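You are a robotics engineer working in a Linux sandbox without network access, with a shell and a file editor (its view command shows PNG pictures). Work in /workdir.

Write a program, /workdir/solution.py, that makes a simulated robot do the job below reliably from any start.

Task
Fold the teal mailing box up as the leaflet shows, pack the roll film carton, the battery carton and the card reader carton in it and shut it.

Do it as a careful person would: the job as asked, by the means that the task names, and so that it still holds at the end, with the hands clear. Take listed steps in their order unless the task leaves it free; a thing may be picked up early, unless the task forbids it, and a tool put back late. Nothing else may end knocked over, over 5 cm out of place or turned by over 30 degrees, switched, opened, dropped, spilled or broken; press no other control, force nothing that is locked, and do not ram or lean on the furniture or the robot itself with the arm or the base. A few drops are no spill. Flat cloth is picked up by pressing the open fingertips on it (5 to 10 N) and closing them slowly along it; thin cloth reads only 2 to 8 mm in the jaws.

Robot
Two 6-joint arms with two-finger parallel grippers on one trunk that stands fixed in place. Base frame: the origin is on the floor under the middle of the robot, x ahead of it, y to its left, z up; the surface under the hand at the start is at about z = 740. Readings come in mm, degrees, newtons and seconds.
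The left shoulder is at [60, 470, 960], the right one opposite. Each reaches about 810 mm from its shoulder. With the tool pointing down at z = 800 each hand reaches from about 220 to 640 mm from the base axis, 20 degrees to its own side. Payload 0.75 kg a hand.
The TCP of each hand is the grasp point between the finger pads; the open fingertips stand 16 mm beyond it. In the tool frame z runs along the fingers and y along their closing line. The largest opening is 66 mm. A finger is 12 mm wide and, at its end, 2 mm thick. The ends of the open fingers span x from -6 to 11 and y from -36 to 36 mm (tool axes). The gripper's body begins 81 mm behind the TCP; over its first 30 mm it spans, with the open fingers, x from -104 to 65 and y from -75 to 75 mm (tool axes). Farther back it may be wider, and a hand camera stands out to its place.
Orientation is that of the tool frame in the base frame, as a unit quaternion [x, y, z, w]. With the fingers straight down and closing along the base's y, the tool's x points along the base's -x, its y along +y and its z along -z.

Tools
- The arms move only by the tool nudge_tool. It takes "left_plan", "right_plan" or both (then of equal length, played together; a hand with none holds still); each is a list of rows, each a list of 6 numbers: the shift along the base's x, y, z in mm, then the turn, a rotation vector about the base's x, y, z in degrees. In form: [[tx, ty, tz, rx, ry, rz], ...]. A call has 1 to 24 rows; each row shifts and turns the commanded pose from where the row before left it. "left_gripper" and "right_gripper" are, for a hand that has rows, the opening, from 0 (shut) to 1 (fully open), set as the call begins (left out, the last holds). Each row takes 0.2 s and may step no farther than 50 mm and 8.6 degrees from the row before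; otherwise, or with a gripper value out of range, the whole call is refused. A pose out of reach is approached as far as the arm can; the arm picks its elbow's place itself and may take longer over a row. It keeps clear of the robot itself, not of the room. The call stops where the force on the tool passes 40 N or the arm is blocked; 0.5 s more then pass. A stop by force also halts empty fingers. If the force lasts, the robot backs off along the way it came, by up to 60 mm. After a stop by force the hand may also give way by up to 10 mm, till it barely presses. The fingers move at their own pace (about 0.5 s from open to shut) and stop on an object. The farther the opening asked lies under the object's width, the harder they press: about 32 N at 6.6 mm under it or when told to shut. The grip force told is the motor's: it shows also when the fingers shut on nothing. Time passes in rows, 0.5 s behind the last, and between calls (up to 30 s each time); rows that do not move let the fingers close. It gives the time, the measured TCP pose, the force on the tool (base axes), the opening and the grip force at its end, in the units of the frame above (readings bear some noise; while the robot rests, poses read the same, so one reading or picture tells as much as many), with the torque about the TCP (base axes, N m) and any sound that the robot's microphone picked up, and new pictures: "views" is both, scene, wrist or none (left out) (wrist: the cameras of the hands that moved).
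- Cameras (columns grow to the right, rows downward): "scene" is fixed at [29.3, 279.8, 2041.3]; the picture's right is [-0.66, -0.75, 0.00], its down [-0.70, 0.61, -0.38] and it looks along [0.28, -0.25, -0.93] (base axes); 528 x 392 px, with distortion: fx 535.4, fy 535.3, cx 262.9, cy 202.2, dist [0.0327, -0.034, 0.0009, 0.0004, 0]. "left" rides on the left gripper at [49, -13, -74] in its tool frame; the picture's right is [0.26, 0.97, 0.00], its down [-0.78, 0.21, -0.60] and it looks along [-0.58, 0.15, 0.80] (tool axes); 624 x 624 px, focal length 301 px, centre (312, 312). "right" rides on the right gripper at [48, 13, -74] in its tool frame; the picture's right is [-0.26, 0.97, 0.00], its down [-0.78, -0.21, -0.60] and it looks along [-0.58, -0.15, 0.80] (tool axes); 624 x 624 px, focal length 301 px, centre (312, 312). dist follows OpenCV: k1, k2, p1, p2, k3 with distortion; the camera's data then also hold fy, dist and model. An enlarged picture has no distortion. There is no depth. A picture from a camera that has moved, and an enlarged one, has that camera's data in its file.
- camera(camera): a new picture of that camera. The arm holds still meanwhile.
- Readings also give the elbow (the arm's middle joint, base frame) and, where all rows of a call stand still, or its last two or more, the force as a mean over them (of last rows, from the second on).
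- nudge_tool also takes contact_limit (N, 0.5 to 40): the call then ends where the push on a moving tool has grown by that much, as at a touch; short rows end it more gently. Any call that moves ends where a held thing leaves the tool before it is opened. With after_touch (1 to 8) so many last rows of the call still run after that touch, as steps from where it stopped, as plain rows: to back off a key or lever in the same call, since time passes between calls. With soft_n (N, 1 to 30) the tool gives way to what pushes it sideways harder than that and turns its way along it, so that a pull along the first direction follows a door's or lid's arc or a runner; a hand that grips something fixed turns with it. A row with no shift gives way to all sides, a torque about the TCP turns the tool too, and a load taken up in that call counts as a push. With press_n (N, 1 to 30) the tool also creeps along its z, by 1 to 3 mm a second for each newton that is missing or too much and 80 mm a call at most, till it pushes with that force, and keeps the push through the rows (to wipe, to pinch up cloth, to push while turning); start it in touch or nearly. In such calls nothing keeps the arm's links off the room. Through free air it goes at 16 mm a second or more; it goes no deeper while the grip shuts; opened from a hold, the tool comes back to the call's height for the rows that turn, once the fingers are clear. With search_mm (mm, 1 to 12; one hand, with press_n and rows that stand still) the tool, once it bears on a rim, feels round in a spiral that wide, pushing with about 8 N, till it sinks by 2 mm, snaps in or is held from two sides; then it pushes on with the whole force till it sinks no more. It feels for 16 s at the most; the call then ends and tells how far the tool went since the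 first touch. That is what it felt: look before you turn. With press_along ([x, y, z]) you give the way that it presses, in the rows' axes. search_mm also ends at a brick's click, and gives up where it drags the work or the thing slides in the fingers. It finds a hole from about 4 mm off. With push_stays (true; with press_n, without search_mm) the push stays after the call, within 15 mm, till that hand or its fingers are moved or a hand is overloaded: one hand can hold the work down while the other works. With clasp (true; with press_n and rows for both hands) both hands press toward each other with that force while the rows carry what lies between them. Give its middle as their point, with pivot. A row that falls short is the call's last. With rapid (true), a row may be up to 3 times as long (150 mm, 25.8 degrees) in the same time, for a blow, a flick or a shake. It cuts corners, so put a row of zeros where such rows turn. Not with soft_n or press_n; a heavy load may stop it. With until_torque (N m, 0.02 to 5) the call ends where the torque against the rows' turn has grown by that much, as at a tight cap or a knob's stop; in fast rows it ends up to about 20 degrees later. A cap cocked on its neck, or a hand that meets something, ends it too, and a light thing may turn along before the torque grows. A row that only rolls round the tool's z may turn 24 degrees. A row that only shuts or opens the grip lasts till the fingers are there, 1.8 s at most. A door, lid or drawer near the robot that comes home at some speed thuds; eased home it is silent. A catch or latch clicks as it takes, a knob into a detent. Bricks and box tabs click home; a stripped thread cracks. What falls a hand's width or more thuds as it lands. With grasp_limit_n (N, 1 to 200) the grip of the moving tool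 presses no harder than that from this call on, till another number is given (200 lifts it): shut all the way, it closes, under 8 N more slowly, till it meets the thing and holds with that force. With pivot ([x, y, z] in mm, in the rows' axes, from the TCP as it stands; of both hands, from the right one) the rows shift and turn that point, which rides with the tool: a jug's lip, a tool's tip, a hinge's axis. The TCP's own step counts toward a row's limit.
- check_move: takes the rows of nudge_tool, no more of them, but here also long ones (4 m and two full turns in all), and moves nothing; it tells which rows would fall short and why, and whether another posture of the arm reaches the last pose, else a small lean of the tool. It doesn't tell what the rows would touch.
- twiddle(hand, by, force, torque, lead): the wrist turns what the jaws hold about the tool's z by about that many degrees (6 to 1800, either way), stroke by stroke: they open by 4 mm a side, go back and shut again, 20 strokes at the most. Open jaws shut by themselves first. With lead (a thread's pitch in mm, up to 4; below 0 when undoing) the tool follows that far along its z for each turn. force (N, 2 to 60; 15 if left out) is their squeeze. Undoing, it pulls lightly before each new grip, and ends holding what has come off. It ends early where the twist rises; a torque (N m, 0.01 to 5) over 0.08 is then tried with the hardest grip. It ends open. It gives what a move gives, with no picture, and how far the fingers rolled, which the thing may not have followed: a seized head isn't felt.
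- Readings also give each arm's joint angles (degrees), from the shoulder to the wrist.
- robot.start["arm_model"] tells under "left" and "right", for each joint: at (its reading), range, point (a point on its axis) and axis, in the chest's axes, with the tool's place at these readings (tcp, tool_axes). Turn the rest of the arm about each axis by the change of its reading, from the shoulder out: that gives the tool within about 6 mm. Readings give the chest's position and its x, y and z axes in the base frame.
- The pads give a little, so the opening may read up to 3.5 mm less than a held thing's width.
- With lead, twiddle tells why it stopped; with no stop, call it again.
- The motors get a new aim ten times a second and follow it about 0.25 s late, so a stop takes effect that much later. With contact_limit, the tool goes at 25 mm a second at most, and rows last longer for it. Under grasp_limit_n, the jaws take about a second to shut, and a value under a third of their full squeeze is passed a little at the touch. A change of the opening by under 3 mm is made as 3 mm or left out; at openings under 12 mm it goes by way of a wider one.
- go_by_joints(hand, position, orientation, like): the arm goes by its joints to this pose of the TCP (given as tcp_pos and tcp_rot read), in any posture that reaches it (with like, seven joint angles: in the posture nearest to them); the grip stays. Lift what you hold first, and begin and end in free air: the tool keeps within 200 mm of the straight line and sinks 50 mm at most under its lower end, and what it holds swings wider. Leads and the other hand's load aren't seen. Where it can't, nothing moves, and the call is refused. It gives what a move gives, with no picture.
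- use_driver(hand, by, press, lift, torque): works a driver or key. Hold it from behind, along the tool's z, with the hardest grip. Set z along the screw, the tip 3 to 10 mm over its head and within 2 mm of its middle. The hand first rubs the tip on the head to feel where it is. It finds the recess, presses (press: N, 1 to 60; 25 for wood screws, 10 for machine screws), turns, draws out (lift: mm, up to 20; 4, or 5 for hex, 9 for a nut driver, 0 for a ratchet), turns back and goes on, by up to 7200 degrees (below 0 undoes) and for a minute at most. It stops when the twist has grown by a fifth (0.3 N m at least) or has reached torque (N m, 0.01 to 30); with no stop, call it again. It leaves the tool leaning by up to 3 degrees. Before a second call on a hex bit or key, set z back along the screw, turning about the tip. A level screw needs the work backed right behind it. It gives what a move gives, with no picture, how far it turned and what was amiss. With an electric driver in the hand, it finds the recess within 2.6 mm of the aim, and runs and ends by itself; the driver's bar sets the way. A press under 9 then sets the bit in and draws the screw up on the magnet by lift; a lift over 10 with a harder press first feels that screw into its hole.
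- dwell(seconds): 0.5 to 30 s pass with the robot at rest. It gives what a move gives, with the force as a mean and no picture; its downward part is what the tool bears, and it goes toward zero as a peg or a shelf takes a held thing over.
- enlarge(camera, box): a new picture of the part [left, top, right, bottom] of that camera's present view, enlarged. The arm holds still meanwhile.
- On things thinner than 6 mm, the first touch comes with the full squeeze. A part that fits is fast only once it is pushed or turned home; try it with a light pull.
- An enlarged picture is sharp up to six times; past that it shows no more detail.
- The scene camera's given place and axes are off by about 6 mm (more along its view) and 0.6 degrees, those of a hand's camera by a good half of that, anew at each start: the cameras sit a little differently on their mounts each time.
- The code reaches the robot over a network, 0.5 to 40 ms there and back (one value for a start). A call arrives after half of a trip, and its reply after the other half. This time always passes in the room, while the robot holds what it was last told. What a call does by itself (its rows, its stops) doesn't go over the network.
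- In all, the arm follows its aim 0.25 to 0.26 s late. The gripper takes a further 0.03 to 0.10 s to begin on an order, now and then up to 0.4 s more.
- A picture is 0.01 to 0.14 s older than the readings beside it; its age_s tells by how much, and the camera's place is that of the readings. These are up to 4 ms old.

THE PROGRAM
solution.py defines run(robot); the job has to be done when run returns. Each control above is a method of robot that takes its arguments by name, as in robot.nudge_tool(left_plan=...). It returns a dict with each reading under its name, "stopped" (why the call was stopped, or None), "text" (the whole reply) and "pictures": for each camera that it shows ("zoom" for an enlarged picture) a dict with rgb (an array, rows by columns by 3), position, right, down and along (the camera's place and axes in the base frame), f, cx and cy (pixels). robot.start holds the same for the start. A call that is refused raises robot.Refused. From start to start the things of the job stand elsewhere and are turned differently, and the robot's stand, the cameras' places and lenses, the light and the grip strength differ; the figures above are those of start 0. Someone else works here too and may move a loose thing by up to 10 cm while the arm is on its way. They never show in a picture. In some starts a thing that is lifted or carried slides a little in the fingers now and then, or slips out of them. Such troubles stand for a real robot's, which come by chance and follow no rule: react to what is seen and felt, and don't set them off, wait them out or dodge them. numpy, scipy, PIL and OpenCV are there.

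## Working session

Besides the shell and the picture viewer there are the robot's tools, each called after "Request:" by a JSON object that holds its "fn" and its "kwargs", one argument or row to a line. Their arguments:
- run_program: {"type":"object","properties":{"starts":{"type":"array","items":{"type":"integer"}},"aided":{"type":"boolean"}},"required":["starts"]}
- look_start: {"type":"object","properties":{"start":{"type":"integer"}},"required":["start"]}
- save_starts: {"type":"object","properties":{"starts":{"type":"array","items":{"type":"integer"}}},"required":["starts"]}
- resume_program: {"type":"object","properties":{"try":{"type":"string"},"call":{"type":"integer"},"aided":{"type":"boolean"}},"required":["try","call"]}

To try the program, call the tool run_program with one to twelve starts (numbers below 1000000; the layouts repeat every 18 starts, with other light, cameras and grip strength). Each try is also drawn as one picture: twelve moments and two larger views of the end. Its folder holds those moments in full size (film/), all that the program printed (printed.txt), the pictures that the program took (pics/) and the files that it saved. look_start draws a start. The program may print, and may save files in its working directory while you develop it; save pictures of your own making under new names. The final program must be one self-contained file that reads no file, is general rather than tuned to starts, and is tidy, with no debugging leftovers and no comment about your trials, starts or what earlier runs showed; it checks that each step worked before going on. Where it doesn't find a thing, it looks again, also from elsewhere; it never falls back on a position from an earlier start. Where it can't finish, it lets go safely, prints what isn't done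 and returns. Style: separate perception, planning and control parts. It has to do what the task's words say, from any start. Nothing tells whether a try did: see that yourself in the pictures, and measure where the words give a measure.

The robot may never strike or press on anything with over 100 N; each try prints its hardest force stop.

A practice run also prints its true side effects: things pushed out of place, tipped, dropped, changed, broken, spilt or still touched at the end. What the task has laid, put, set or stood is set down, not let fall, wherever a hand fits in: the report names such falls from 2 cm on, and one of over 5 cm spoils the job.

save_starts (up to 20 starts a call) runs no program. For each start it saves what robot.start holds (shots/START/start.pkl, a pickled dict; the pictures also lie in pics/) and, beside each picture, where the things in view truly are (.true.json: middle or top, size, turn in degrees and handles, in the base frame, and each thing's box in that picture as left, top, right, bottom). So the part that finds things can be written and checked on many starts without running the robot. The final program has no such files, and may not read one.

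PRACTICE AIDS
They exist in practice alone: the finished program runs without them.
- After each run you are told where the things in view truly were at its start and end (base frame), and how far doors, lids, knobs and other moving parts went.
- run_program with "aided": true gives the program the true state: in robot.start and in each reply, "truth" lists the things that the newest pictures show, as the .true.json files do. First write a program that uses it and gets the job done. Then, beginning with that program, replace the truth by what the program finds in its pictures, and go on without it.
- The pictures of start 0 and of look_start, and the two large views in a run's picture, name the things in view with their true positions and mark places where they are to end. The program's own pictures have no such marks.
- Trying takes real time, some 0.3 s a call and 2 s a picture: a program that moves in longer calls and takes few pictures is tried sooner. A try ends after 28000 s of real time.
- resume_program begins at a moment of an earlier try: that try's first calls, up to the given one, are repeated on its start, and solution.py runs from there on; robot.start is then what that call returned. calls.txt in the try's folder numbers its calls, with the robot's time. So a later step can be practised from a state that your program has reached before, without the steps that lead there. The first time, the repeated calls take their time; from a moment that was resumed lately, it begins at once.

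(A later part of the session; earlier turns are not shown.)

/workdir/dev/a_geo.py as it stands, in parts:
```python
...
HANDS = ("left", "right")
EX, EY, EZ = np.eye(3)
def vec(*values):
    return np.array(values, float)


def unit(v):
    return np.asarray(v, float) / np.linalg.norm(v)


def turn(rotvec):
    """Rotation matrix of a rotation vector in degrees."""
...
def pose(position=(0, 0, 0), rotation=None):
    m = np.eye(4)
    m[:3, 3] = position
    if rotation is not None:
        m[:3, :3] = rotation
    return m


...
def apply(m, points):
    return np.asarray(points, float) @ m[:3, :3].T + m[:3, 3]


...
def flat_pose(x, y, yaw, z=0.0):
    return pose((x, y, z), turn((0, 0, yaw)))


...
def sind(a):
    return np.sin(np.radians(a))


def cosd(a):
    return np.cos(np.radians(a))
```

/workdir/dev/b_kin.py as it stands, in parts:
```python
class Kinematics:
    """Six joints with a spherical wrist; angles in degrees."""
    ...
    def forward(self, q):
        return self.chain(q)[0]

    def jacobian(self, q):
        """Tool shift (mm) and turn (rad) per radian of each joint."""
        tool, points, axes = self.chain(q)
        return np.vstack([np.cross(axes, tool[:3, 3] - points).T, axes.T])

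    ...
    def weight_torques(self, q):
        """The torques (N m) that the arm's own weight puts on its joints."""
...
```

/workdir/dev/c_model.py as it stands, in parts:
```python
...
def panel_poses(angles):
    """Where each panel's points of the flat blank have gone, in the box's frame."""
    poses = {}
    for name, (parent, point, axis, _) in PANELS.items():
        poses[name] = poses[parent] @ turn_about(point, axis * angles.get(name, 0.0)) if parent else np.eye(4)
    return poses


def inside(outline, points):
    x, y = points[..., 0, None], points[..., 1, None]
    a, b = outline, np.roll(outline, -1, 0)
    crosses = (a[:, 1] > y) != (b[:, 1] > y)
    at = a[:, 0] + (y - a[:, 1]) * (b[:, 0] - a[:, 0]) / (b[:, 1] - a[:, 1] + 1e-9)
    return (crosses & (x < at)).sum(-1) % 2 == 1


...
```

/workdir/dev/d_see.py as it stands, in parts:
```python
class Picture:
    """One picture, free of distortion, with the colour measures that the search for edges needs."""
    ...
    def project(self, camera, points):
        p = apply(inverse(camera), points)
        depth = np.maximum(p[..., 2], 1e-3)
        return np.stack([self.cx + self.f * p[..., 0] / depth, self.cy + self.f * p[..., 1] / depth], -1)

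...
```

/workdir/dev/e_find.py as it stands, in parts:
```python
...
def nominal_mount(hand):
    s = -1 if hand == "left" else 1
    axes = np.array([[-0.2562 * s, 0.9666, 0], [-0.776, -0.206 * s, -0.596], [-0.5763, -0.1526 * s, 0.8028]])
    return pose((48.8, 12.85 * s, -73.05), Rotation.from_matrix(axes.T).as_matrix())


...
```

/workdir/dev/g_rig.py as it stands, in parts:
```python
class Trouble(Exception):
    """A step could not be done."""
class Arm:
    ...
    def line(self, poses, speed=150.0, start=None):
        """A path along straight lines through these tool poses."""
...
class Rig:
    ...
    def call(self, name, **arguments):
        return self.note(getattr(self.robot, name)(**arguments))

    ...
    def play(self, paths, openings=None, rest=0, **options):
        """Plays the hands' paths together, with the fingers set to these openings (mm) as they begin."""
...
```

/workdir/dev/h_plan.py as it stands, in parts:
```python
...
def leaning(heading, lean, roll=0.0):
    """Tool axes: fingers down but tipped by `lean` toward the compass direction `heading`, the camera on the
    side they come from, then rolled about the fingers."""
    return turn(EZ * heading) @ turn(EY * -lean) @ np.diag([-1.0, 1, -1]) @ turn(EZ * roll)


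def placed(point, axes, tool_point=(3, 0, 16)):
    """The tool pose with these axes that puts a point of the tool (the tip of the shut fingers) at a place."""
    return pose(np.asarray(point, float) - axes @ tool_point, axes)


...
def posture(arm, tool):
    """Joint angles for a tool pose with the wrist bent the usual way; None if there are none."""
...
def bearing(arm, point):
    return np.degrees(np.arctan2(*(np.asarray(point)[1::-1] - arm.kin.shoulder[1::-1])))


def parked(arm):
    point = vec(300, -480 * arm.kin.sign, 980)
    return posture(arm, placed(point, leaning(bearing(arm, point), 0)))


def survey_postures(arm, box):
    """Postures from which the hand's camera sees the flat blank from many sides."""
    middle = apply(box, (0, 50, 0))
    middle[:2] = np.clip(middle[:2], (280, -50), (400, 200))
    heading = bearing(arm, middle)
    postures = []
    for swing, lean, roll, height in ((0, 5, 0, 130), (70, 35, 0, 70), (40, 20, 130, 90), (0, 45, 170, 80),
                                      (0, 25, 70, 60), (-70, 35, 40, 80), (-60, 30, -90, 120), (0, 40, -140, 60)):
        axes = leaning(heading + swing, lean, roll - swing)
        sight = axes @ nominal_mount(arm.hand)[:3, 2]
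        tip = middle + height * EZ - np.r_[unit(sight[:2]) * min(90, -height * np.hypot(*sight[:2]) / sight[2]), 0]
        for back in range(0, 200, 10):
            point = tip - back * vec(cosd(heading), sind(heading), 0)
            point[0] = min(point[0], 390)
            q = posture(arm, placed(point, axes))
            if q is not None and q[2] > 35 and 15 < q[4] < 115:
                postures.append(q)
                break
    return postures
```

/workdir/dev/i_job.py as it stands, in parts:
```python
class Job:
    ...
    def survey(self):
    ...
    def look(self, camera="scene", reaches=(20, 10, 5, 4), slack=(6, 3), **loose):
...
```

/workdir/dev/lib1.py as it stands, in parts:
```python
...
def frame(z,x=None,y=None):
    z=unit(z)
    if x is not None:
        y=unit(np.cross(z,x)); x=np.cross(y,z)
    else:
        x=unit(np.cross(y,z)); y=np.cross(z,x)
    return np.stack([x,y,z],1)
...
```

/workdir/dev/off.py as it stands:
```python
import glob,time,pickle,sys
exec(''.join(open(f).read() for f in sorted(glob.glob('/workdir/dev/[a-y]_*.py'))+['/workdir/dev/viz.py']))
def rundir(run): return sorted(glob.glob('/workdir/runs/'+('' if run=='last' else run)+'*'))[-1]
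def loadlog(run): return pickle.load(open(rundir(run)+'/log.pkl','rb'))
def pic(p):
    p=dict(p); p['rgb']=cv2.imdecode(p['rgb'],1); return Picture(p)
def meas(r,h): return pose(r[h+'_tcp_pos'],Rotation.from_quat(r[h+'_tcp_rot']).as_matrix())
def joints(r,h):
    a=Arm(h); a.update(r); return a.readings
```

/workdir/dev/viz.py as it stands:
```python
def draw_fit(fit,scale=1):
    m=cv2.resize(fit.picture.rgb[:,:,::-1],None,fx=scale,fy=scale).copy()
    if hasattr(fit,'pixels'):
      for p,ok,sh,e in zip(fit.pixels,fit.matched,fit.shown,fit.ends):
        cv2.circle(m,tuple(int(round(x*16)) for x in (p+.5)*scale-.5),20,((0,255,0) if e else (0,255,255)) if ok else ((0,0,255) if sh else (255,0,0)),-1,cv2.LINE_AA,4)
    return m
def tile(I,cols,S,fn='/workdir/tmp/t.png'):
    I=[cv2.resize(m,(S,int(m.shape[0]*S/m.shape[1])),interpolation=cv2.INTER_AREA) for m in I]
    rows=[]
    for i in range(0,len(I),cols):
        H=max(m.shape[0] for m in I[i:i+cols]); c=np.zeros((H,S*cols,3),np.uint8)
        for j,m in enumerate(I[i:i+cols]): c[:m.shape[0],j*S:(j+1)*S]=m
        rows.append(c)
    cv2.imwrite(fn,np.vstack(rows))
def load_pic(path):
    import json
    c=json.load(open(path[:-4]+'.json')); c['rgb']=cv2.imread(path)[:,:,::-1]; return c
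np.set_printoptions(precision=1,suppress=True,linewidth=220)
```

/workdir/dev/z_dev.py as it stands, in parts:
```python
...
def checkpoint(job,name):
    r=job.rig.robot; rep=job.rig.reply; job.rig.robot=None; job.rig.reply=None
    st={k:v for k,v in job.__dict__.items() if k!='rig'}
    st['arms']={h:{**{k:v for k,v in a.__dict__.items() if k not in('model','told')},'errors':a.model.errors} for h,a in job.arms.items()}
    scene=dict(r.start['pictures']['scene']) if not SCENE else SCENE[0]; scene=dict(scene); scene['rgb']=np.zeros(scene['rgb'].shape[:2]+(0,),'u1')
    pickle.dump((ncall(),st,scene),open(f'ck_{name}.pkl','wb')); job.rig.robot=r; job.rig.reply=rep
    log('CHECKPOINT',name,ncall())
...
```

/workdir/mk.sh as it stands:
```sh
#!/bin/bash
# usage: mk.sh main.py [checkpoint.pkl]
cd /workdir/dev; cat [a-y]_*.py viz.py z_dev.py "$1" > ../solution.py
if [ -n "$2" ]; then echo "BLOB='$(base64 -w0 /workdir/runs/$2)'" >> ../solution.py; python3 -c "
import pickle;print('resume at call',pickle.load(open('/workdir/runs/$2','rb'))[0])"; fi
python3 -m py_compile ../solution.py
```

View /workdir/tmp/scenes0.png

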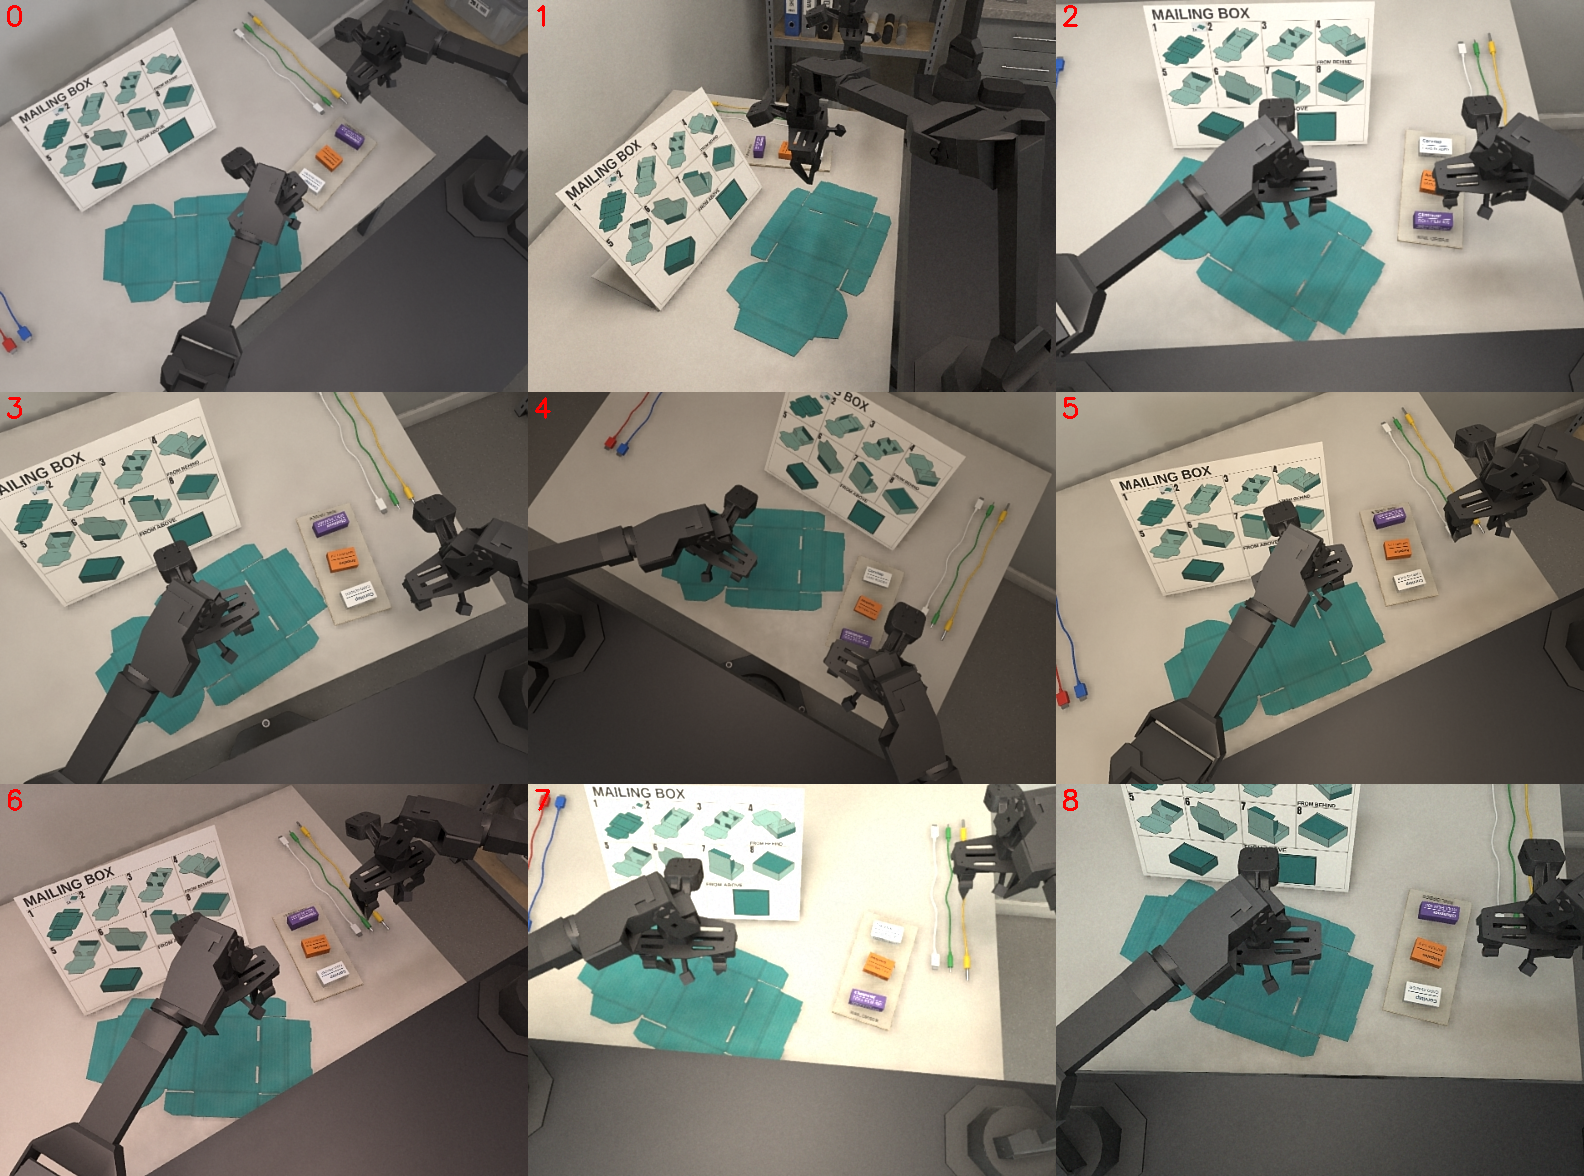

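View /workdir/tmp/scenes1.png

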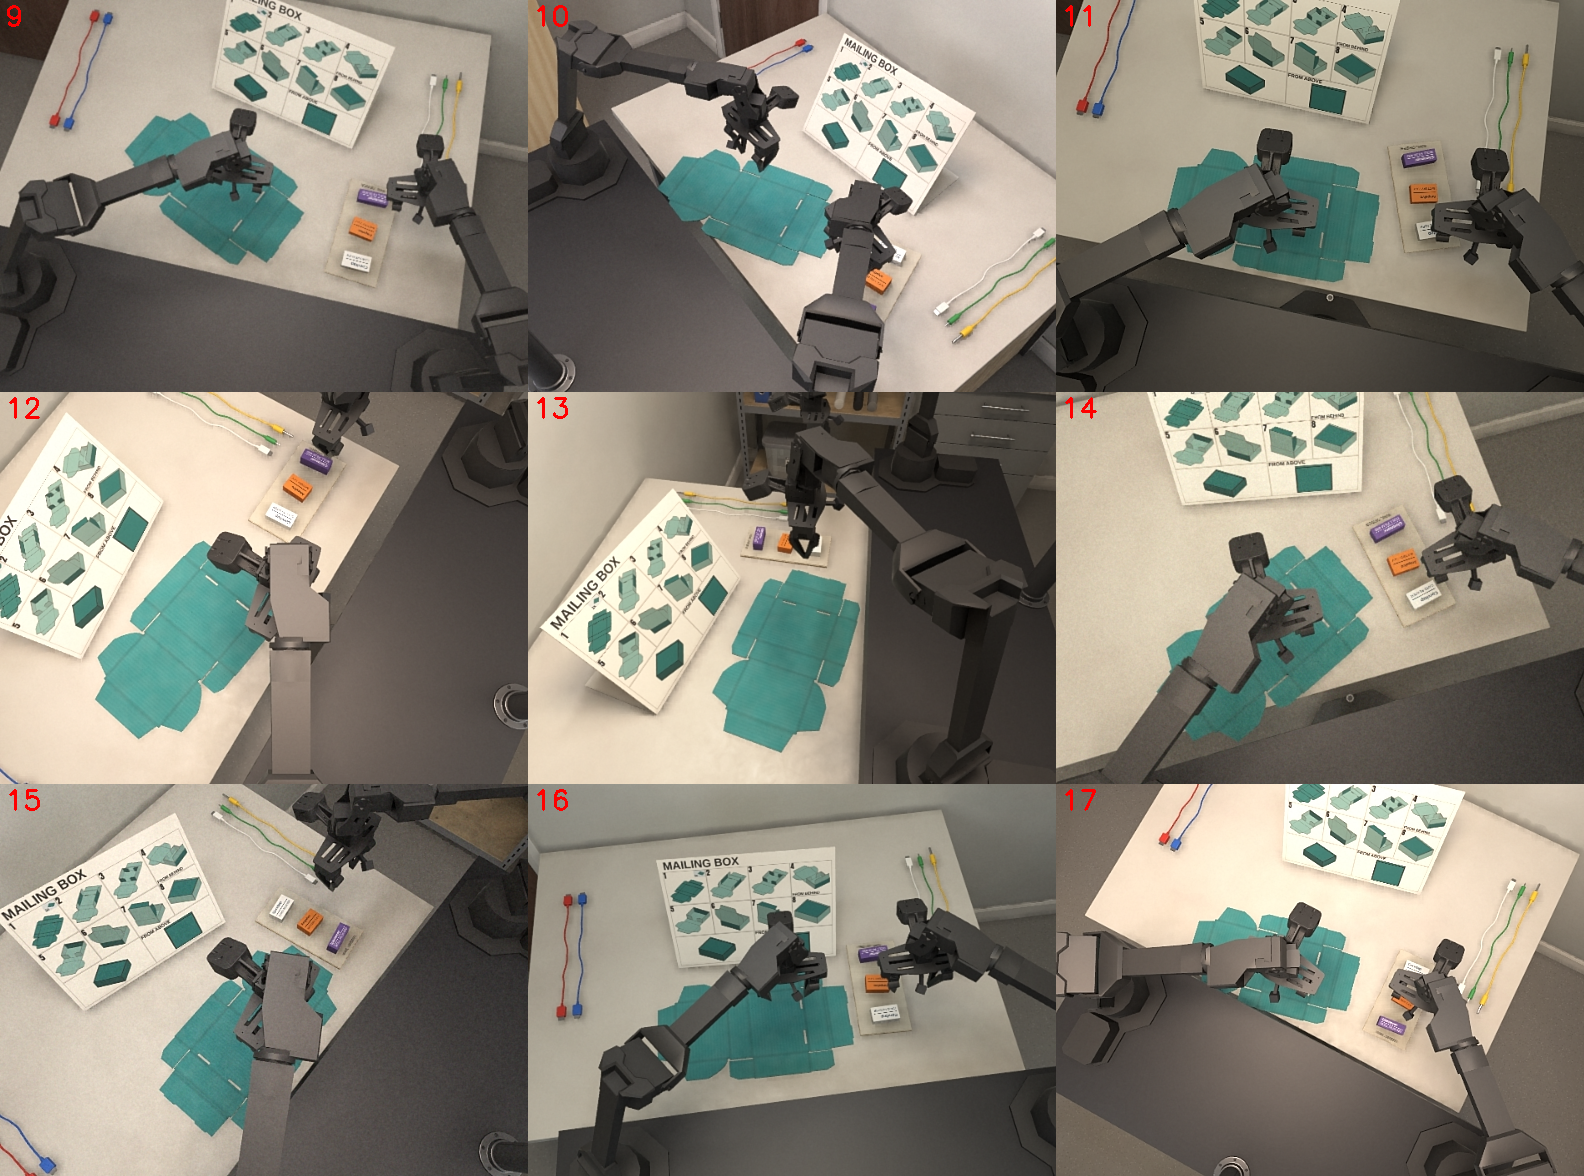

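```bash
cd /workdir; python3 - <<'E'
import re
s=open('dev/h_plan.py').read()
i=s.index('def survey_postures')
s=s[:i]+'''def finger_points(opening):
    """Points on the surface of the fingers, in the tool's frame."""
    points = []
    for back in (0, 2, 5, 9, 14, 20, 27, 35, 44, 54, 66, 78):
        low, high = -2 - 0.38 * min(back, 71), 8.5 + 0.176 * back + max(0, min(back, 66) - 54) * 0.57
        for y in (0.1 * back, 1.5 + min(0.435 * back, 15.5 + 0.176 * back)):
            for x in np.linspace(low, high, 3):
                points += [(x, side * (opening / 2 + y), 16 - back) for side in (-1, 1)]
    return np.array(points)


def block(xs, ys, zs, spacing=20):
    axes = [np.linspace(a, b, int(abs(b - a) / spacing) + 2) for a, b in (xs, ys, zs)]
    return np.stack(np.meshgrid(*axes), -1).reshape(-1, 3)


BODY = np.concatenate([block((-22, 20), (-76, 76), (-74, -100)), block((-110, -40), (-26, 26), (-90, -140)),
                       block((20, 63), (-25, 25), (-71, -90)), block((-25, 25), (-30, 30), (-110, -220))])


def hand_points(tool, opening):
    return apply(tool, np.concatenate([finger_points(opening), BODY]))


def survey_postures(arm, box):
    """Postures from which the hand's camera sees the flat blank from many sides, one after the other."""
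    middle = apply(box, (0, 50, 0))
    middle[:2] = np.clip(middle[:2], (280, -50), (400, 200))
    heading = bearing(arm, middle)
    postures = []
    for swing, lean, roll, height in ((0, 5, 0, 130), (0, 40, -120, 70), (-60, 30, -70, 120), (-60, 35, 40, 80),
                                      (0, 25, 70, 70), (0, 45, 150, 80), (40, 20, 110, 90), (60, 35, 0, 70)):
        axes = leaning(heading + swing, lean, roll - swing)
        sight = axes @ nominal_mount(arm.hand)[:3, 2]
        tip = middle + height * EZ - np.r_[unit(sight[:2]) * min(90, -height * np.hypot(*sight[:2]) / sight[2]), 0]
        for back in range(0, 200, 10):
            tool = placed(tip - back * vec(cosd(heading), sind(heading), 0), axes)
            tool[0, 3] -= max(0.0, hand_points(tool, 66)[:, 0].max() - 470)
            q = posture(arm, tool)
            if q is not None and 35 < q[2] < 150 and abs(q[3]) < 95 and 18 < q[4] < 115:
                postures.append(q)
                break
    return postures
'''
open('dev/h_plan.py','w').write(s)
E
cat > tmp/l2.py <<'E'
exec(open('dev/off.py').read())
B=[(409,68,-37),(429,-24,10),(487,131,26),(352,77,-2),(304,108,-18),(382,172,-18),(346,163,180),(329,125,13)]
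for b in B:
    box=flat_pose(*b,740)
    for h in HANDS:
        a=Arm(h); P=survey_postures(a,box); q=parked(a); lo=1e9; hx=0; n=0
        for p in P+[parked(a)]:
            for k in a.swing(p,q):
                pts=hand_points(a.kin.forward(k),66); lo=min(lo,pts[:,2].min()); hx=max(hx,(pts[:,0]-0.35*(np.minimum(pts[:,2],1000)-740)).max()); n+=1
            q=p
        print(b,h,len(P),'rows',n,'low',round(lo),'far',round(hx))
        if b==B[3]: print(np.array(P))
E
python3 tmp/l2.py
```

```text
(409, 68, -37) left 5 rows 136 low 791 far 450
(409, 68, -37) right 6 rows 164 low 789 far 457
(429, -24, 10) left 6 rows 156 low 789 far 451
(429, -24, 10) right 6 rows 161 low 790 far 429
(487, 131, 26) left 5 rows 165 low 791 far 449
(487, 131, 26) right 8 rows 225 low 788 far 471
(352, 77, -2) left 5 rows 167 low 791 far 443
[[  52.8    7.5  115.8   -0.4   51.7    3.6]
 [  24.7   14.7  113.8   37.5   54.9  -97.7]
 [  27.9   27.4  105.    46.    52.1  147.8]
 [  58.6    8.4  127.4  -27.6   34.     0.9]
 [  84.8   18.2  124.6  -46.7   51.7 -170.1]]
(352, 77, -2) right 6 rows 165 low 789 far 470
[[  65.9   48.4   47.3   -0.2   79.3    2.1]
 [  81.1   55.3   41.2  -29.9   78.1   72.2]
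 [  80.    52.3   57.1  -37.5   66.3 -169.6]
 [  69.8   47.5   64.5   -3.7   43.1   78.1]
 [  61.8   44.2   65.3   16.    56.4   20.7]
 [  49.9   63.    37.7   35.4   72.  -142.9]]
(304, 108, -18) left 5 rows 166 low 791 far 427
(304, 108, -18) right 6 rows 166 low 789 far 468
(382, 172, -18) left 5 rows 164 low 791 far 448
(382, 172, -18) right 8 rows 224 low 788 far 470
(346, 163, 180) left 5 rows 136 low 791 far 442
(346, 163, 180) right 6 rows 164 low 789 far 461
(329, 125, 13) left 5 rows 165 low 791 far 424
(329, 125, 13) right 7 rows 203 low 787 far 468
```

```bash
cd /workdir; python3 - <<'E'
s=open('dev/h_plan.py').read()
i=s.index('def survey_postures')
s=s[:i]+'''def survey_postures(arm, box):
    """Postures from which the hand's camera sees the flat blank from many sides, one after the other."""
    middle = apply(box, (0, 50, 0))
    middle[:2] = np.clip(middle[:2], (280, -50), (400, 200))
    heading = bearing(arm, middle)
    postures = []
    for swing, lean, roll, height in ((0, 5, 0, 130), (-60, 30, 10, 90), (-60, 35, 80, 80), (0, 40, 130, 80),
                                      (60, 35, 50, 70), (50, 30, -50, 100), (0, 45, -120, 70), (0, 20, -70, 70)):
        axes = leaning(heading + swing, lean, roll + swing)
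        sight = axes @ nominal_mount(arm.hand)[:3, 2]
        tip = middle + height * EZ - np.r_[unit(sight[:2]) * min(90, -height * np.hypot(*sight[:2]) / sight[2]), 0]
        for back in range(0, 200, 10):
            tool = placed(tip - back * vec(cosd(heading), sind(heading), 0), axes)
            tool[0, 3] -= max(0.0, hand_points(tool, 66)[:, 0].max() - 470)
            q = posture(arm, tool)
            if q is not None and 35 < q[2] < 150 and abs(q[3]) < 95 and 18 < q[4] < 115:
                postures.append(q)
                break
    return postures
'''
open('dev/h_plan.py','w').write(s)
E
python3 tmp/l2.py
```

```text
(409, 68, -37) left 6 rows 79 low 775 far 414
(409, 68, -37) right 7 rows 103 low 779 far 457
(429, -24, 10) left 6 rows 85 low 775 far 420
(429, -24, 10) right 6 rows 87 low 774 far 428
(487, 131, 26) left 6 rows 77 low 774 far 412
(487, 131, 26) right 7 rows 105 low 781 far 472
(352, 77, -2) left 6 rows 80 low 774 far 409
[[  52.8    7.5  115.8   -0.4   51.7    3.6]
 [  28.2   14.4  122.2   42.5   47.   -61.9]
 [  22.1   23.5  111.7   45.8   53.1 -138.4]
 [  69.4   19.3  123.   -53.2   44.8   11.3]
 [  74.5   17.9  113.6  -40.6   47.9  102.8]
 [  58.2   16.9  119.3   -7.3   24.2   84.9]]
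(352, 77, -2) right 7 rows 106 low 778 far 443
[[ 65.9  48.4  47.3  -0.2  79.3   2.1]
 [ 79.   52.1  53.3 -31.1  69.3  35.1]
 [ 83.2  60.   41.5 -35.8  74.5 108. ]
 [ 66.8  44.5  75.1  -5.6  20.5 137.6]
 [ 55.   54.5  54.8  37.2  62.1  25.8]
 [ 49.5  46.7  61.6  30.9  61.5 -76.9]
 [ 58.3  44.8  68.2   2.6  47.  -76.9]]
(304, 108, -18) left 6 rows 80 low 774 far 387
(304, 108, -18) right 7 rows 108 low 779 far 445
(382, 172, -18) left 6 rows 76 low 774 far 412
(382, 172, -18) right 8 rows 122 low 781 far 469
(346, 163, 180) left 6 rows 81 low 774 far 409
(346, 163, 180) right 6 rows 90 low 773 far 432
(329, 125, 13) left 6 rows 80 low 775 far 383
(329, 125, 13) right 7 rows 109 low 779 far 440
```

```bash
cd /workdir; python3 - <<'E'
s=open('dev/h_plan.py').read()
s=s.replace('''((0, 5, 0, 130), (-60, 30, 10, 90), (-60, 35, 80, 80), (0, 40, 130, 80),
                                      (60, 35, 50, 70), (50, 30, -50, 100), (0, 45, -120, 70), (0, 20, -70, 70))''','''((0, 5, 0, 140), (-60, 30, 10, 105), (-60, 35, 80, 100), (0, 40, 130, 100),
                                      (60, 35, 50, 95), (50, 30, -50, 115), (0, 45, -120, 95), (0, 20, -70, 95))''')
s+='''

def crease_frame(angles, name):
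    """A frame on a crease, in the box's frame: x along the crease's axis, y the way the panel points at an
    angle of zero, z the way it folds."""
    parent, point, axis, _ = PANELS[name]
    return panel_poses(angles)[parent] @ pose(point, np.stack([axis, np.cross(EZ, axis), EZ], 1))


def on_arc(frame, angle, radius, along=0.0, lift=0.0):
    """The point at this radius on a panel folded by this angle, `lift` off its middle plane toward its inside."""
    return apply(frame, (along, radius * cosd(angle) - lift * sind(angle), radius * sind(angle) + lift * cosd(angle)))
'''
open('dev/h_plan.py','w').write(s)
E
cat > dev/e4.py <<'E'
def go(job,h,points,axes,pt=(3,0,16),speed=120,rest=1,**kw):
    a=job.arms[h]
    job.rig.play({h:a.line([job.box@placed(p,axes,pt) for p in points],speed)},rest=rest,**kw)
def hover(job,h,p,axes,pt=(3,0,16),opening=0):
    a=job.arms[h]; q=posture(a,job.box@placed(p,axes,pt))
    if q is None: raise Trouble('no posture %s %s'%(h,p))
    job.rig.play({h:a.swing(q)},{h:opening},rest=1)
def main(job):
    if 'BLOB' not in globals():
        job.survey(); checkpoint(job,'survey')
    R=leaning(70,42,90)
    hover(job,'right',(25,-25,70),R); go(job,'right',[(25,-25,10)],R); tip(job,'right')
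    go(job,'right',[(25,-25,-6)],R,speed=40); tip(job,'right')
    L=leaning(0,21)@np.eye(3); L=turn(EX*-20)@L; pt=(-2,0,16)
    hover(job,'left',(-145,20,80),L,pt); go(job,'left',[(-145,20,10)],L,pt); tip(job,'left',pt)
    go(job,'left',[(-143,20,-2)],L,pt,speed=30); tip(job,'left',pt)
    go(job,'left',[(-134,20,-1)],L,pt,speed=20,views='both'); tip(job,'left',pt)
    F=crease_frame(job.angles,'sideL')
    for a0 in (5,10,20,30,45,60):
        go(job,'left',[on_arc(F,a0,48,20,-1.5)],L,pt,speed=30); tip(job,'left',pt,tag=a0)
    job.angles['sideL']=60; job.look(sideL=20)
    for target in (90,120,150):
        go(job,'left',[on_arc(F,a,42,20,-1.5) for a in range(70,target+1,10)],L,pt,speed=50); tip(job,'left',pt,tag=target)
        job.angles['sideL']=target; job.look(sideL=20)
        go(job,'left',[on_arc(F,a,42,20,-1.5) for a in range(target-10,39,-10)],L,pt,speed=80); tip(job,'left',pt,tag='back')
        job.rig.call('dwell',seconds=3); tip(job,'left',pt,tag='3s')
        job.angles['sideL']=target-40; job.look(sideL=20)
    job.rig.call('dwell',seconds=30); tip(job,'left',pt,tag='30s')
E
./mk.sh e4.py; cat > tmp/l3.py <<'E'
exec(open('dev/off.py').read())
box=flat_pose(352,77,-2,740)
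print(crease_frame({},'sideL'))
print(posture(Arm('right'),box@placed((25,-25,0),leaning(70,42,90))))
L=turn(EX*-20)@leaning(0,21); print(L)
for p in [(-145,20,80),(-145,20,0),(-50,20,20)]: print(posture(Arm('left'),box@placed(p,L)))
E
python3 tmp/l3.py
```

```text
[[  0.   -1.    0.  -86.5]
 [  1.    0.    0.    0. ]
 [  0.    0.    1.    1.5]
 [  0.    0.    0.    1. ]]
[55.6 47.7 88.9 75.6  8.6  5.3]
[[-0.9  0.   0.4]
 [-0.1  0.9 -0.3]
 [-0.3 -0.3 -0.9]]
[ 75.7  11.1 129.7 -46.8  20.4 119.1]
[ 75.7  25.7 130.3 -93.6  14.7 167.8]
[ 60.3  25.9 121.8 -59.9   9.1 119.7]
```

```bash
cd /workdir; sed -i 's/R=leaning(70,42,90)/R=leaning(70,26,90)/; s/L=leaning(0,21)@np.eye(3); L=turn(EX\*-20)@L; pt=(-2,0,16)/L=leaning(0,0,180); pt=(8.5,0,16)/' dev/e4.py; ./mk.sh e4.py; cat > tmp/l3.py <<'E'
exec(open('dev/off.py').read())
box=flat_pose(352,77,-2,740)
R=box@placed((25,-25,0),leaning(70,26,90)); print(posture(Arm('right'),R))
L=leaning(0,0,180)
for p in [(-145,20,80),(-145,20,0),(-50,20,20)]:
    T=box@placed(p,L); print(posture(Arm('left'),T)); A=hand_points(T,0);B=hand_points(R,0); print(np.linalg.norm(A[:,None]-B[None],axis=2).min())
E
python3 tmp/l3.py
```

```text
[56.7 50.7 73.8  9.8 30.3 71.4]
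[  68.5   20.2  108.     0.    51.9 -113.5]
78.99518107590308
[  68.5   30.8  109.8    0.    39.5 -113.5]
50.35204255598706
[  57.1   34.1   97.5    0.    48.4 -124.9]
4.505972891512961
```

```bash
cd /workdir; sed -i 's/(25,-25,/(55,-45,/g' dev/e4.py; ./mk.sh e4.py
```

```text
(no output)
```

Request:
{"fn": "run_program", "kwargs": {
  "starts": [5],
  "aided": true
}}

```text
start 5: the program ran to its end; ended at 75 s after 25 calls; force stops 0; side effects: order box is still touched; picture: runs/006_start5/film.png
truly, at the start (base frame, mm): teal mailing box middle [352.0, 77.0, 741.0], turned -2.0 degrees; roll film carton middle [536.0, -252.0, 762.0], turned 82.0 degrees; teal mailing box inside top [352.0, 79.0, 743.0], turned -2.0 degrees; battery carton middle [453.0, -230.0, 759.0], turned 73.0 degrees; card reader carton middle [369.0, -217.0, 758.0], turned 81.0 degrees; teal mailing box front wall middle [348.0, -21.0, 741.0], turned to -0.0 degrees (shut 90.0, open 0.0); teal mailing box wall top middle [347.0, -51.0, 741.0], turned to -0.0 degrees (shut 90.0, open 0.0); teal mailing box left side middle [239.0, 82.0, 741.0], turned to -0.0 degrees (shut 90.0, open 0.0); teal mailing box right side middle [465.0, 73.0, 741.0], turned to -0.0 degrees (shut 90.0, open 0.0); teal mailing box back wall middle [356.0, 176.0, 741.0], turned to -0.0 degrees (shut 90.0, open 0.0); teal mailing box inner wall middle [345.0, -80.0, 741.0], turned to -0.0 degrees (shut 90.0, open 0.0); teal mailing box left front ear middle [235.0, -15.0, 741.0], turned to -0.0 degrees (shut 90.0, open 0.0); teal mailing box right front ear middle [461.0, -25.0, 741.0], turned to -0.0 degrees (shut 90.0, open 0.0); teal mailing box left back ear middle [243.0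, 180.0, 741.0], turned to 0.0 degrees (shut 90.0, open 0.0); teal mailing box right back ear middle [469.0, 170.0, 741.0], turned to 0.0 degrees (shut 90.0, open 0.0); mail order leaflet middle [633.0, 101.0, 873.0], turned -103.0 degrees
truly, at the end (base frame, mm): teal mailing box middle [354.0, 81.0, 741.0], turned -2.0 degrees; roll film carton middle [536.0, -252.0, 762.0], turned 82.0 degrees; teal mailing box inside top [354.0, 82.0, 743.0], turned -2.0 degrees; battery carton middle [453.0, -230.0, 759.0], turned 73.0 degrees; card reader carton middle [369.0, -217.0, 758.0], turned 81.0 degrees; teal mailing box left side middle [241.0, 85.0, 741.0], turned to -0.0 degrees (shut 90.0, open 0.0); teal mailing box front wall middle [350.0, -18.0, 741.0], turned to 0.0 degrees (shut 90.0, open 0.0); teal mailing box right front ear middle [463.0, -21.0, 742.0], turned to 0.0 degrees (shut 90.0, open 0.0); teal mailing box right side middle [467.0, 76.0, 742.0], turned to 0.0 degrees (shut 90.0, open 0.0); teal mailing box wall top middle [349.0, -47.0, 742.0], turned to -0.0 degrees (shut 90.0, open 0.0); teal mailing box left back ear middle [245.0, 182.0, 742.0], turned to 0.0 degrees (shut 90.0, open 0.0); teal mailing box inner wall middle [348.0, -77.0, 742.0], turned to -0.0 degrees (shut 90.0, open 0.0); teal mailing box left front ear middle [237.0, -12.0, 741.0], turned to 0.0 degrees (shut 90.0, open 0.0); teal mailing box back wall middle [358.0, 179.0, 741.0], turned to 0.0 degrees (shut 90.0, open 0.0); teal mailing box right back ear middle [471.0, 174.0, 742.0], turned to 0.0 degrees (shut 90.0, open 0.0); teal mailing box left lid wing middle [260.0, 279.0, 742.0], turned to 0.0 degrees (shut 90.0, open 0.0)
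truly, parts that move: teal mailing box front wall turns from 90 (shut) to 0 (open) degrees: -0 at the start, -0 to -0 on the way, 0 at the end; teal mailing box wall top turns from 90 (shut) to 0 (open) degrees: -0 at the start, -0 to -0 on the way, -0 at the end; teal mailing box left side turns from 90 (shut) to 0 (open) degrees: -0 at the start, -0 to -0 on the way, -0 at the end; teal mailing box right side turns from 90 (shut) to 0 (open) degrees: -0 at the start, -0 to -0 on the way, 0 at the end; teal mailing box back wall turns from 90 (shut) to 0 (open) degrees: -0 at the start, -0 to -0 on the way, 0 at the end; teal mailing box inner wall turns from 90 (shut) to 0 (open) degrees: -0 at the start, -0 to -0 on the way, -0 at the end; teal mailing box left front ear turns from 90 (shut) to 0 (open) degrees: -0 at the start, -0 to -0 on the way, 0 at the end; teal mailing box right front ear turns from 90 (shut) to 0 (open) degrees: -0 at the start, -0 to -0 on the way, 0 at the end
TROUBLE a move was cut short: out of reach
```

```bash
cd /workdir; cat runs/006_start5/log.txt | cut -c1-330
```

```text
#4 fit blank share 0.99 n 532 box [349.1  74.8 740. ] -2.6  TRUE [352.0, 77.0, 741.0]-2.0/0 
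#5 fit left share 0.98 n 295 box [349.1  74.8 740. ] -2.6  TRUE [352.0, 77.0, 741.0]-2.0/0 
#6 fit left share 0.98 n 272 box [349.1  74.8 740. ] -2.6  TRUE [352.0, 77.0, 741.0]-2.0/0 
#7 fit left share 0.95 n 324 box [349.1  74.8 740. ] -2.6  TRUE [352.0, 77.0, 741.0]-2.0/0 
#8 fit left share 0.97 n 346 box [349.1  74.8 740. ] -2.6  TRUE [352.0, 77.0, 741.0]-2.0/0 
#9 fit left share 0.96 n 241 box [349.1  74.8 740. ] -2.6  TRUE [352.0, 77.0, 741.0]-2.0/0 
#10 fit left share 0.95 n 308 box [349.1  74.8 740. ] -2.6  TRUE [352.0, 77.0, 741.0]-2.0/0 
#12 fit right share 0.97 n 312 box [349.1  74.8 740. ] -2.6  TRUE [352.0, 77.0, 741.0]-2.0/0 
#13 fit right share 0.92 n 296 box [349.1  74.8 740. ] -2.6  TRUE [352.0, 77.0, 741.0]-2.0/0 
#14 fit right share 0.89 n 280 box [349.1  74.8 740. ] -2.6  TRUE [352.0, 77.0, 741.0]-2.0/0 
#15 fit right share 0.97 n 333 box [349.1  74.8 740. ] -2.6  TRUE [352.0, 77.0, 741.0]-2.0/0 
#16 fit right share 0.98 n 313 box [349.1  74.8 740. ] -2.6  TRUE [352.0, 77.0, 741.0]-2.0/0 
#17 fit right share 0.97 n 276 box [349.1  74.8 740. ] -2.6  TRUE [352.0, 77.0, 741.0]-2.0/0 
#18 fit right share 0.98 n 285 box [349.1  74.8 740. ] -2.6  TRUE [352.0, 77.0, 741.0]-2.0/0 
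misfit [1.  1.6 1.7 2.3 1.4 1.5 1.7 2.  2.1 2.  3.2 1.2 1.3] [array([-0.2, -0.1,  0.4, -1.2, -0.8, -3.3, -0.7,  3.6, -1.1, -0.1,  0.2,  0.2, -0.3,  0.8,  0.4]), array([-0.4, -0.2, -0.1,  3.1, -2.3,  2.8, -1.1, -0.7, -3.1,  0.2,  0. ,  0.1,  0. , -1. , -0.1])] [355.6  81.4 739.5] -1.9946516826030747
CHECKPOINT survey 19
#21  right tip [ 54.9 -44.5  13.6] err [-0.1  0.5  3.6] F [-5.5 -9.   3.5] o 0.0 TRUE [352.0, 77.0, 741.0]-2.0/0 
#22  right tip [ 57.  -41.9   4.1] err [ 2.   3.1 10.1] F [ -7.7 -11.    9.7] o 0.0 TRUE [354.0, 80.0, 741.0]-2.0/0 
#25 !! left hand out of reach, approached as far as the arm can: row 2 (row 2: the arm would meet the robot's body; short by 4.0 mm and 0.0 degrees)
TROUBLE a move was cut short: out of reach
real s 120
```

```bash
cd /workdir; cat > tmp/k2.py <<'E'
exec(open('dev/off.py').read())
np.set_printoptions(precision=3)
L=loadlog('006')
rows=[]
for name,kw,r,st in L:
    for h in HANDS:
        if h+'_tcp_pos' not in r or st[h][0] is None or name not in('nudge_tool','go_by_joints'): continue
        q=joints(r,h); k=Kinematics(h); J=k.jacobian(q).copy(); J[:3]/=1000
        tau=J.T@np.r_[r[h+'_force'],r[h+'_torque']]
        rows.append((h,q-st[h][0],tau,k.weight_torques(q),q-st[h][1]))
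for j in range(6):
    A=np.array([[t[j],w[j],1] for h,d,t,w,e in rows]); b=np.array([d[j] for h,d,t,w,e in rows])
    ok=np.abs(b)<4
    x=np.linalg.lstsq(A[ok],b[ok],rcond=None)[0]; print(j+1,x,'res',np.std(A[ok]@x-b[ok]),'range tau',A[:,0].min(),A[:,0].max())
for (h,d,t,w,e) in rows[::1]:
    pass
for i,(name,kw,r,st) in enumerate(L):
    for h in HANDS:
        if h+'_plan' in kw:
            q=joints(r,h); k=Kinematics(h); print(i+1,h[0],(q-st[h][1]).round(2),(k.forward(q)[:3,3]-k.forward(st[h][1])[:3,3]).round(1))
E
python3 tmp/k2.py
```

```text
1 [ 0.041  0.    -0.037] res 0.1725059350001519 range tau -2.03780752934299 1.8563214912732675
2 [ 0.402 -0.065  1.164] res 0.9329109684003735 range tau -3.625011109599292 1.3358835497851624
3 [ 0.15   0.173 -0.263] res 0.15772114073509572 range tau -3.981264931735454 3.511978762016902
4 [ 0.023  0.731 -0.038] res 0.2060280983559673 range tau -0.41290554811791136 0.3949680720618782
5 [ 0.034  1.82  -0.017] res 0.2864506988983454 range tau -3.2373177159394797 2.8223462053311703
6 [1.42  9.095 0.027] res 0.25326141016989945 range tau -0.10398214102219426 0.06069793964437231
5 l [-0.13 -0.08  0.    0.1   0.13 -0.34] [0.2 0.6 0.5]
6 l [ 0.06 -0.19  0.   -0.04 -0.13  0.19] [ 0.4 -0.4  1. ]
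7 l [-0.07  0.07  0.09  0.17  0.08 -0.17] [-0.5  0.3 -0.5]
8 l [-0.04 -0.12 -0.19  0.22 -0.03 -0.42] [ 0.2 -1.2  1.1]
9 l [-0.11  0.11  0.06 -0.03  0.17 -0.05] [ 0.7  1.5 -0.9]
10 l [-0.17  0.07 -0.3   0.2   0.28 -0.34] [ 1.3 -0.3  0.6]
11 l [ 0.2   0.13 -0.05  0.   -0.29  0.27] [ 1.4 -0.8 -0.3]
12 r [ 0.01  0.04 -0.22 -0.13  0.03  0.09] [0.6 0.5 0.8]
13 r [ 0.01 -0.11 -0.03  0.08 -0.15 -0.05] [-0.2  0.9  1.2]
14 r [ 0.04 -0.06 -0.03 -0.01  0.16 -0.12] [-0.4 -0.2  0.8]
15 r [-0.02  0.11  0.08 -0.58 -0.21  0.63] [ 0.8 -0.4 -1.3]
16 r [-0.05 -0.27  0.33  0.06 -0.25 -0.07] [ 0.5 -0.4  1.1]
17 r [ 0.08 -0.14  0.4   0.03 -0.01  0.12] [-1.7 -0.7 -0.8]
18 r [ 0.07  0.08 -0.33 -0.11  0.41 -0.02] [-0.3  0.4  0.6]
19 r [ 0.47 -0.06 -0.12 -0.27 -0.19  0.41] [1.2 1.1 0.9]
20 r [ 0.06 -0.28  0.17 -0.13  0.14  0.11] [-0.7 -0.4  1.7]
21 r [ 0.05 -0.32 -0.16 -0.25  0.51  0.34] [0.  0.5 3.6]
22 r [ 0.06 -0.84 -0.31 -0.38  0.42  0.47] [2.1 2.9 9.9]
23 l [-0.19  0.03 -0.12  0.05  0.11  0.31] [1.2 0.2 0.3]
24 l [-0.35 -0.12  0.09  0.23 -0.05 -0.28] [1.6 0.7 0.5]
25 l [-0.16 -3.97 -0.5   0.06  4.29 -0.42] [ 1.1 -0.8 29. ]
```

```bash
cd /workdir; python3 - <<'E'
exec(open('dev/off.py').read())
I=[]
for s in (1,10,13,5):
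    c=load_pic(f'shots/{s}/pics/000_scene.png'); p=Picture(c); m=cv2.resize(p.rgb[:,:,::-1],None,fx=1.6,fy=1.6); m=(255*(m/255.)**0.6).astype('u1')
    for z,col in((833,(0,0,255)),):
        for x in (100,150):
            P=p.project(p.told_pose,np.array([[x,y,z] for y in range(-500,501,100)],float))*1.6
            for u in P: cv2.circle(m,(int(u[0]),int(u[1])),2,col,-1)
    I.append(m)
tile(I,2,840)
E
```

```text
(no output)
```

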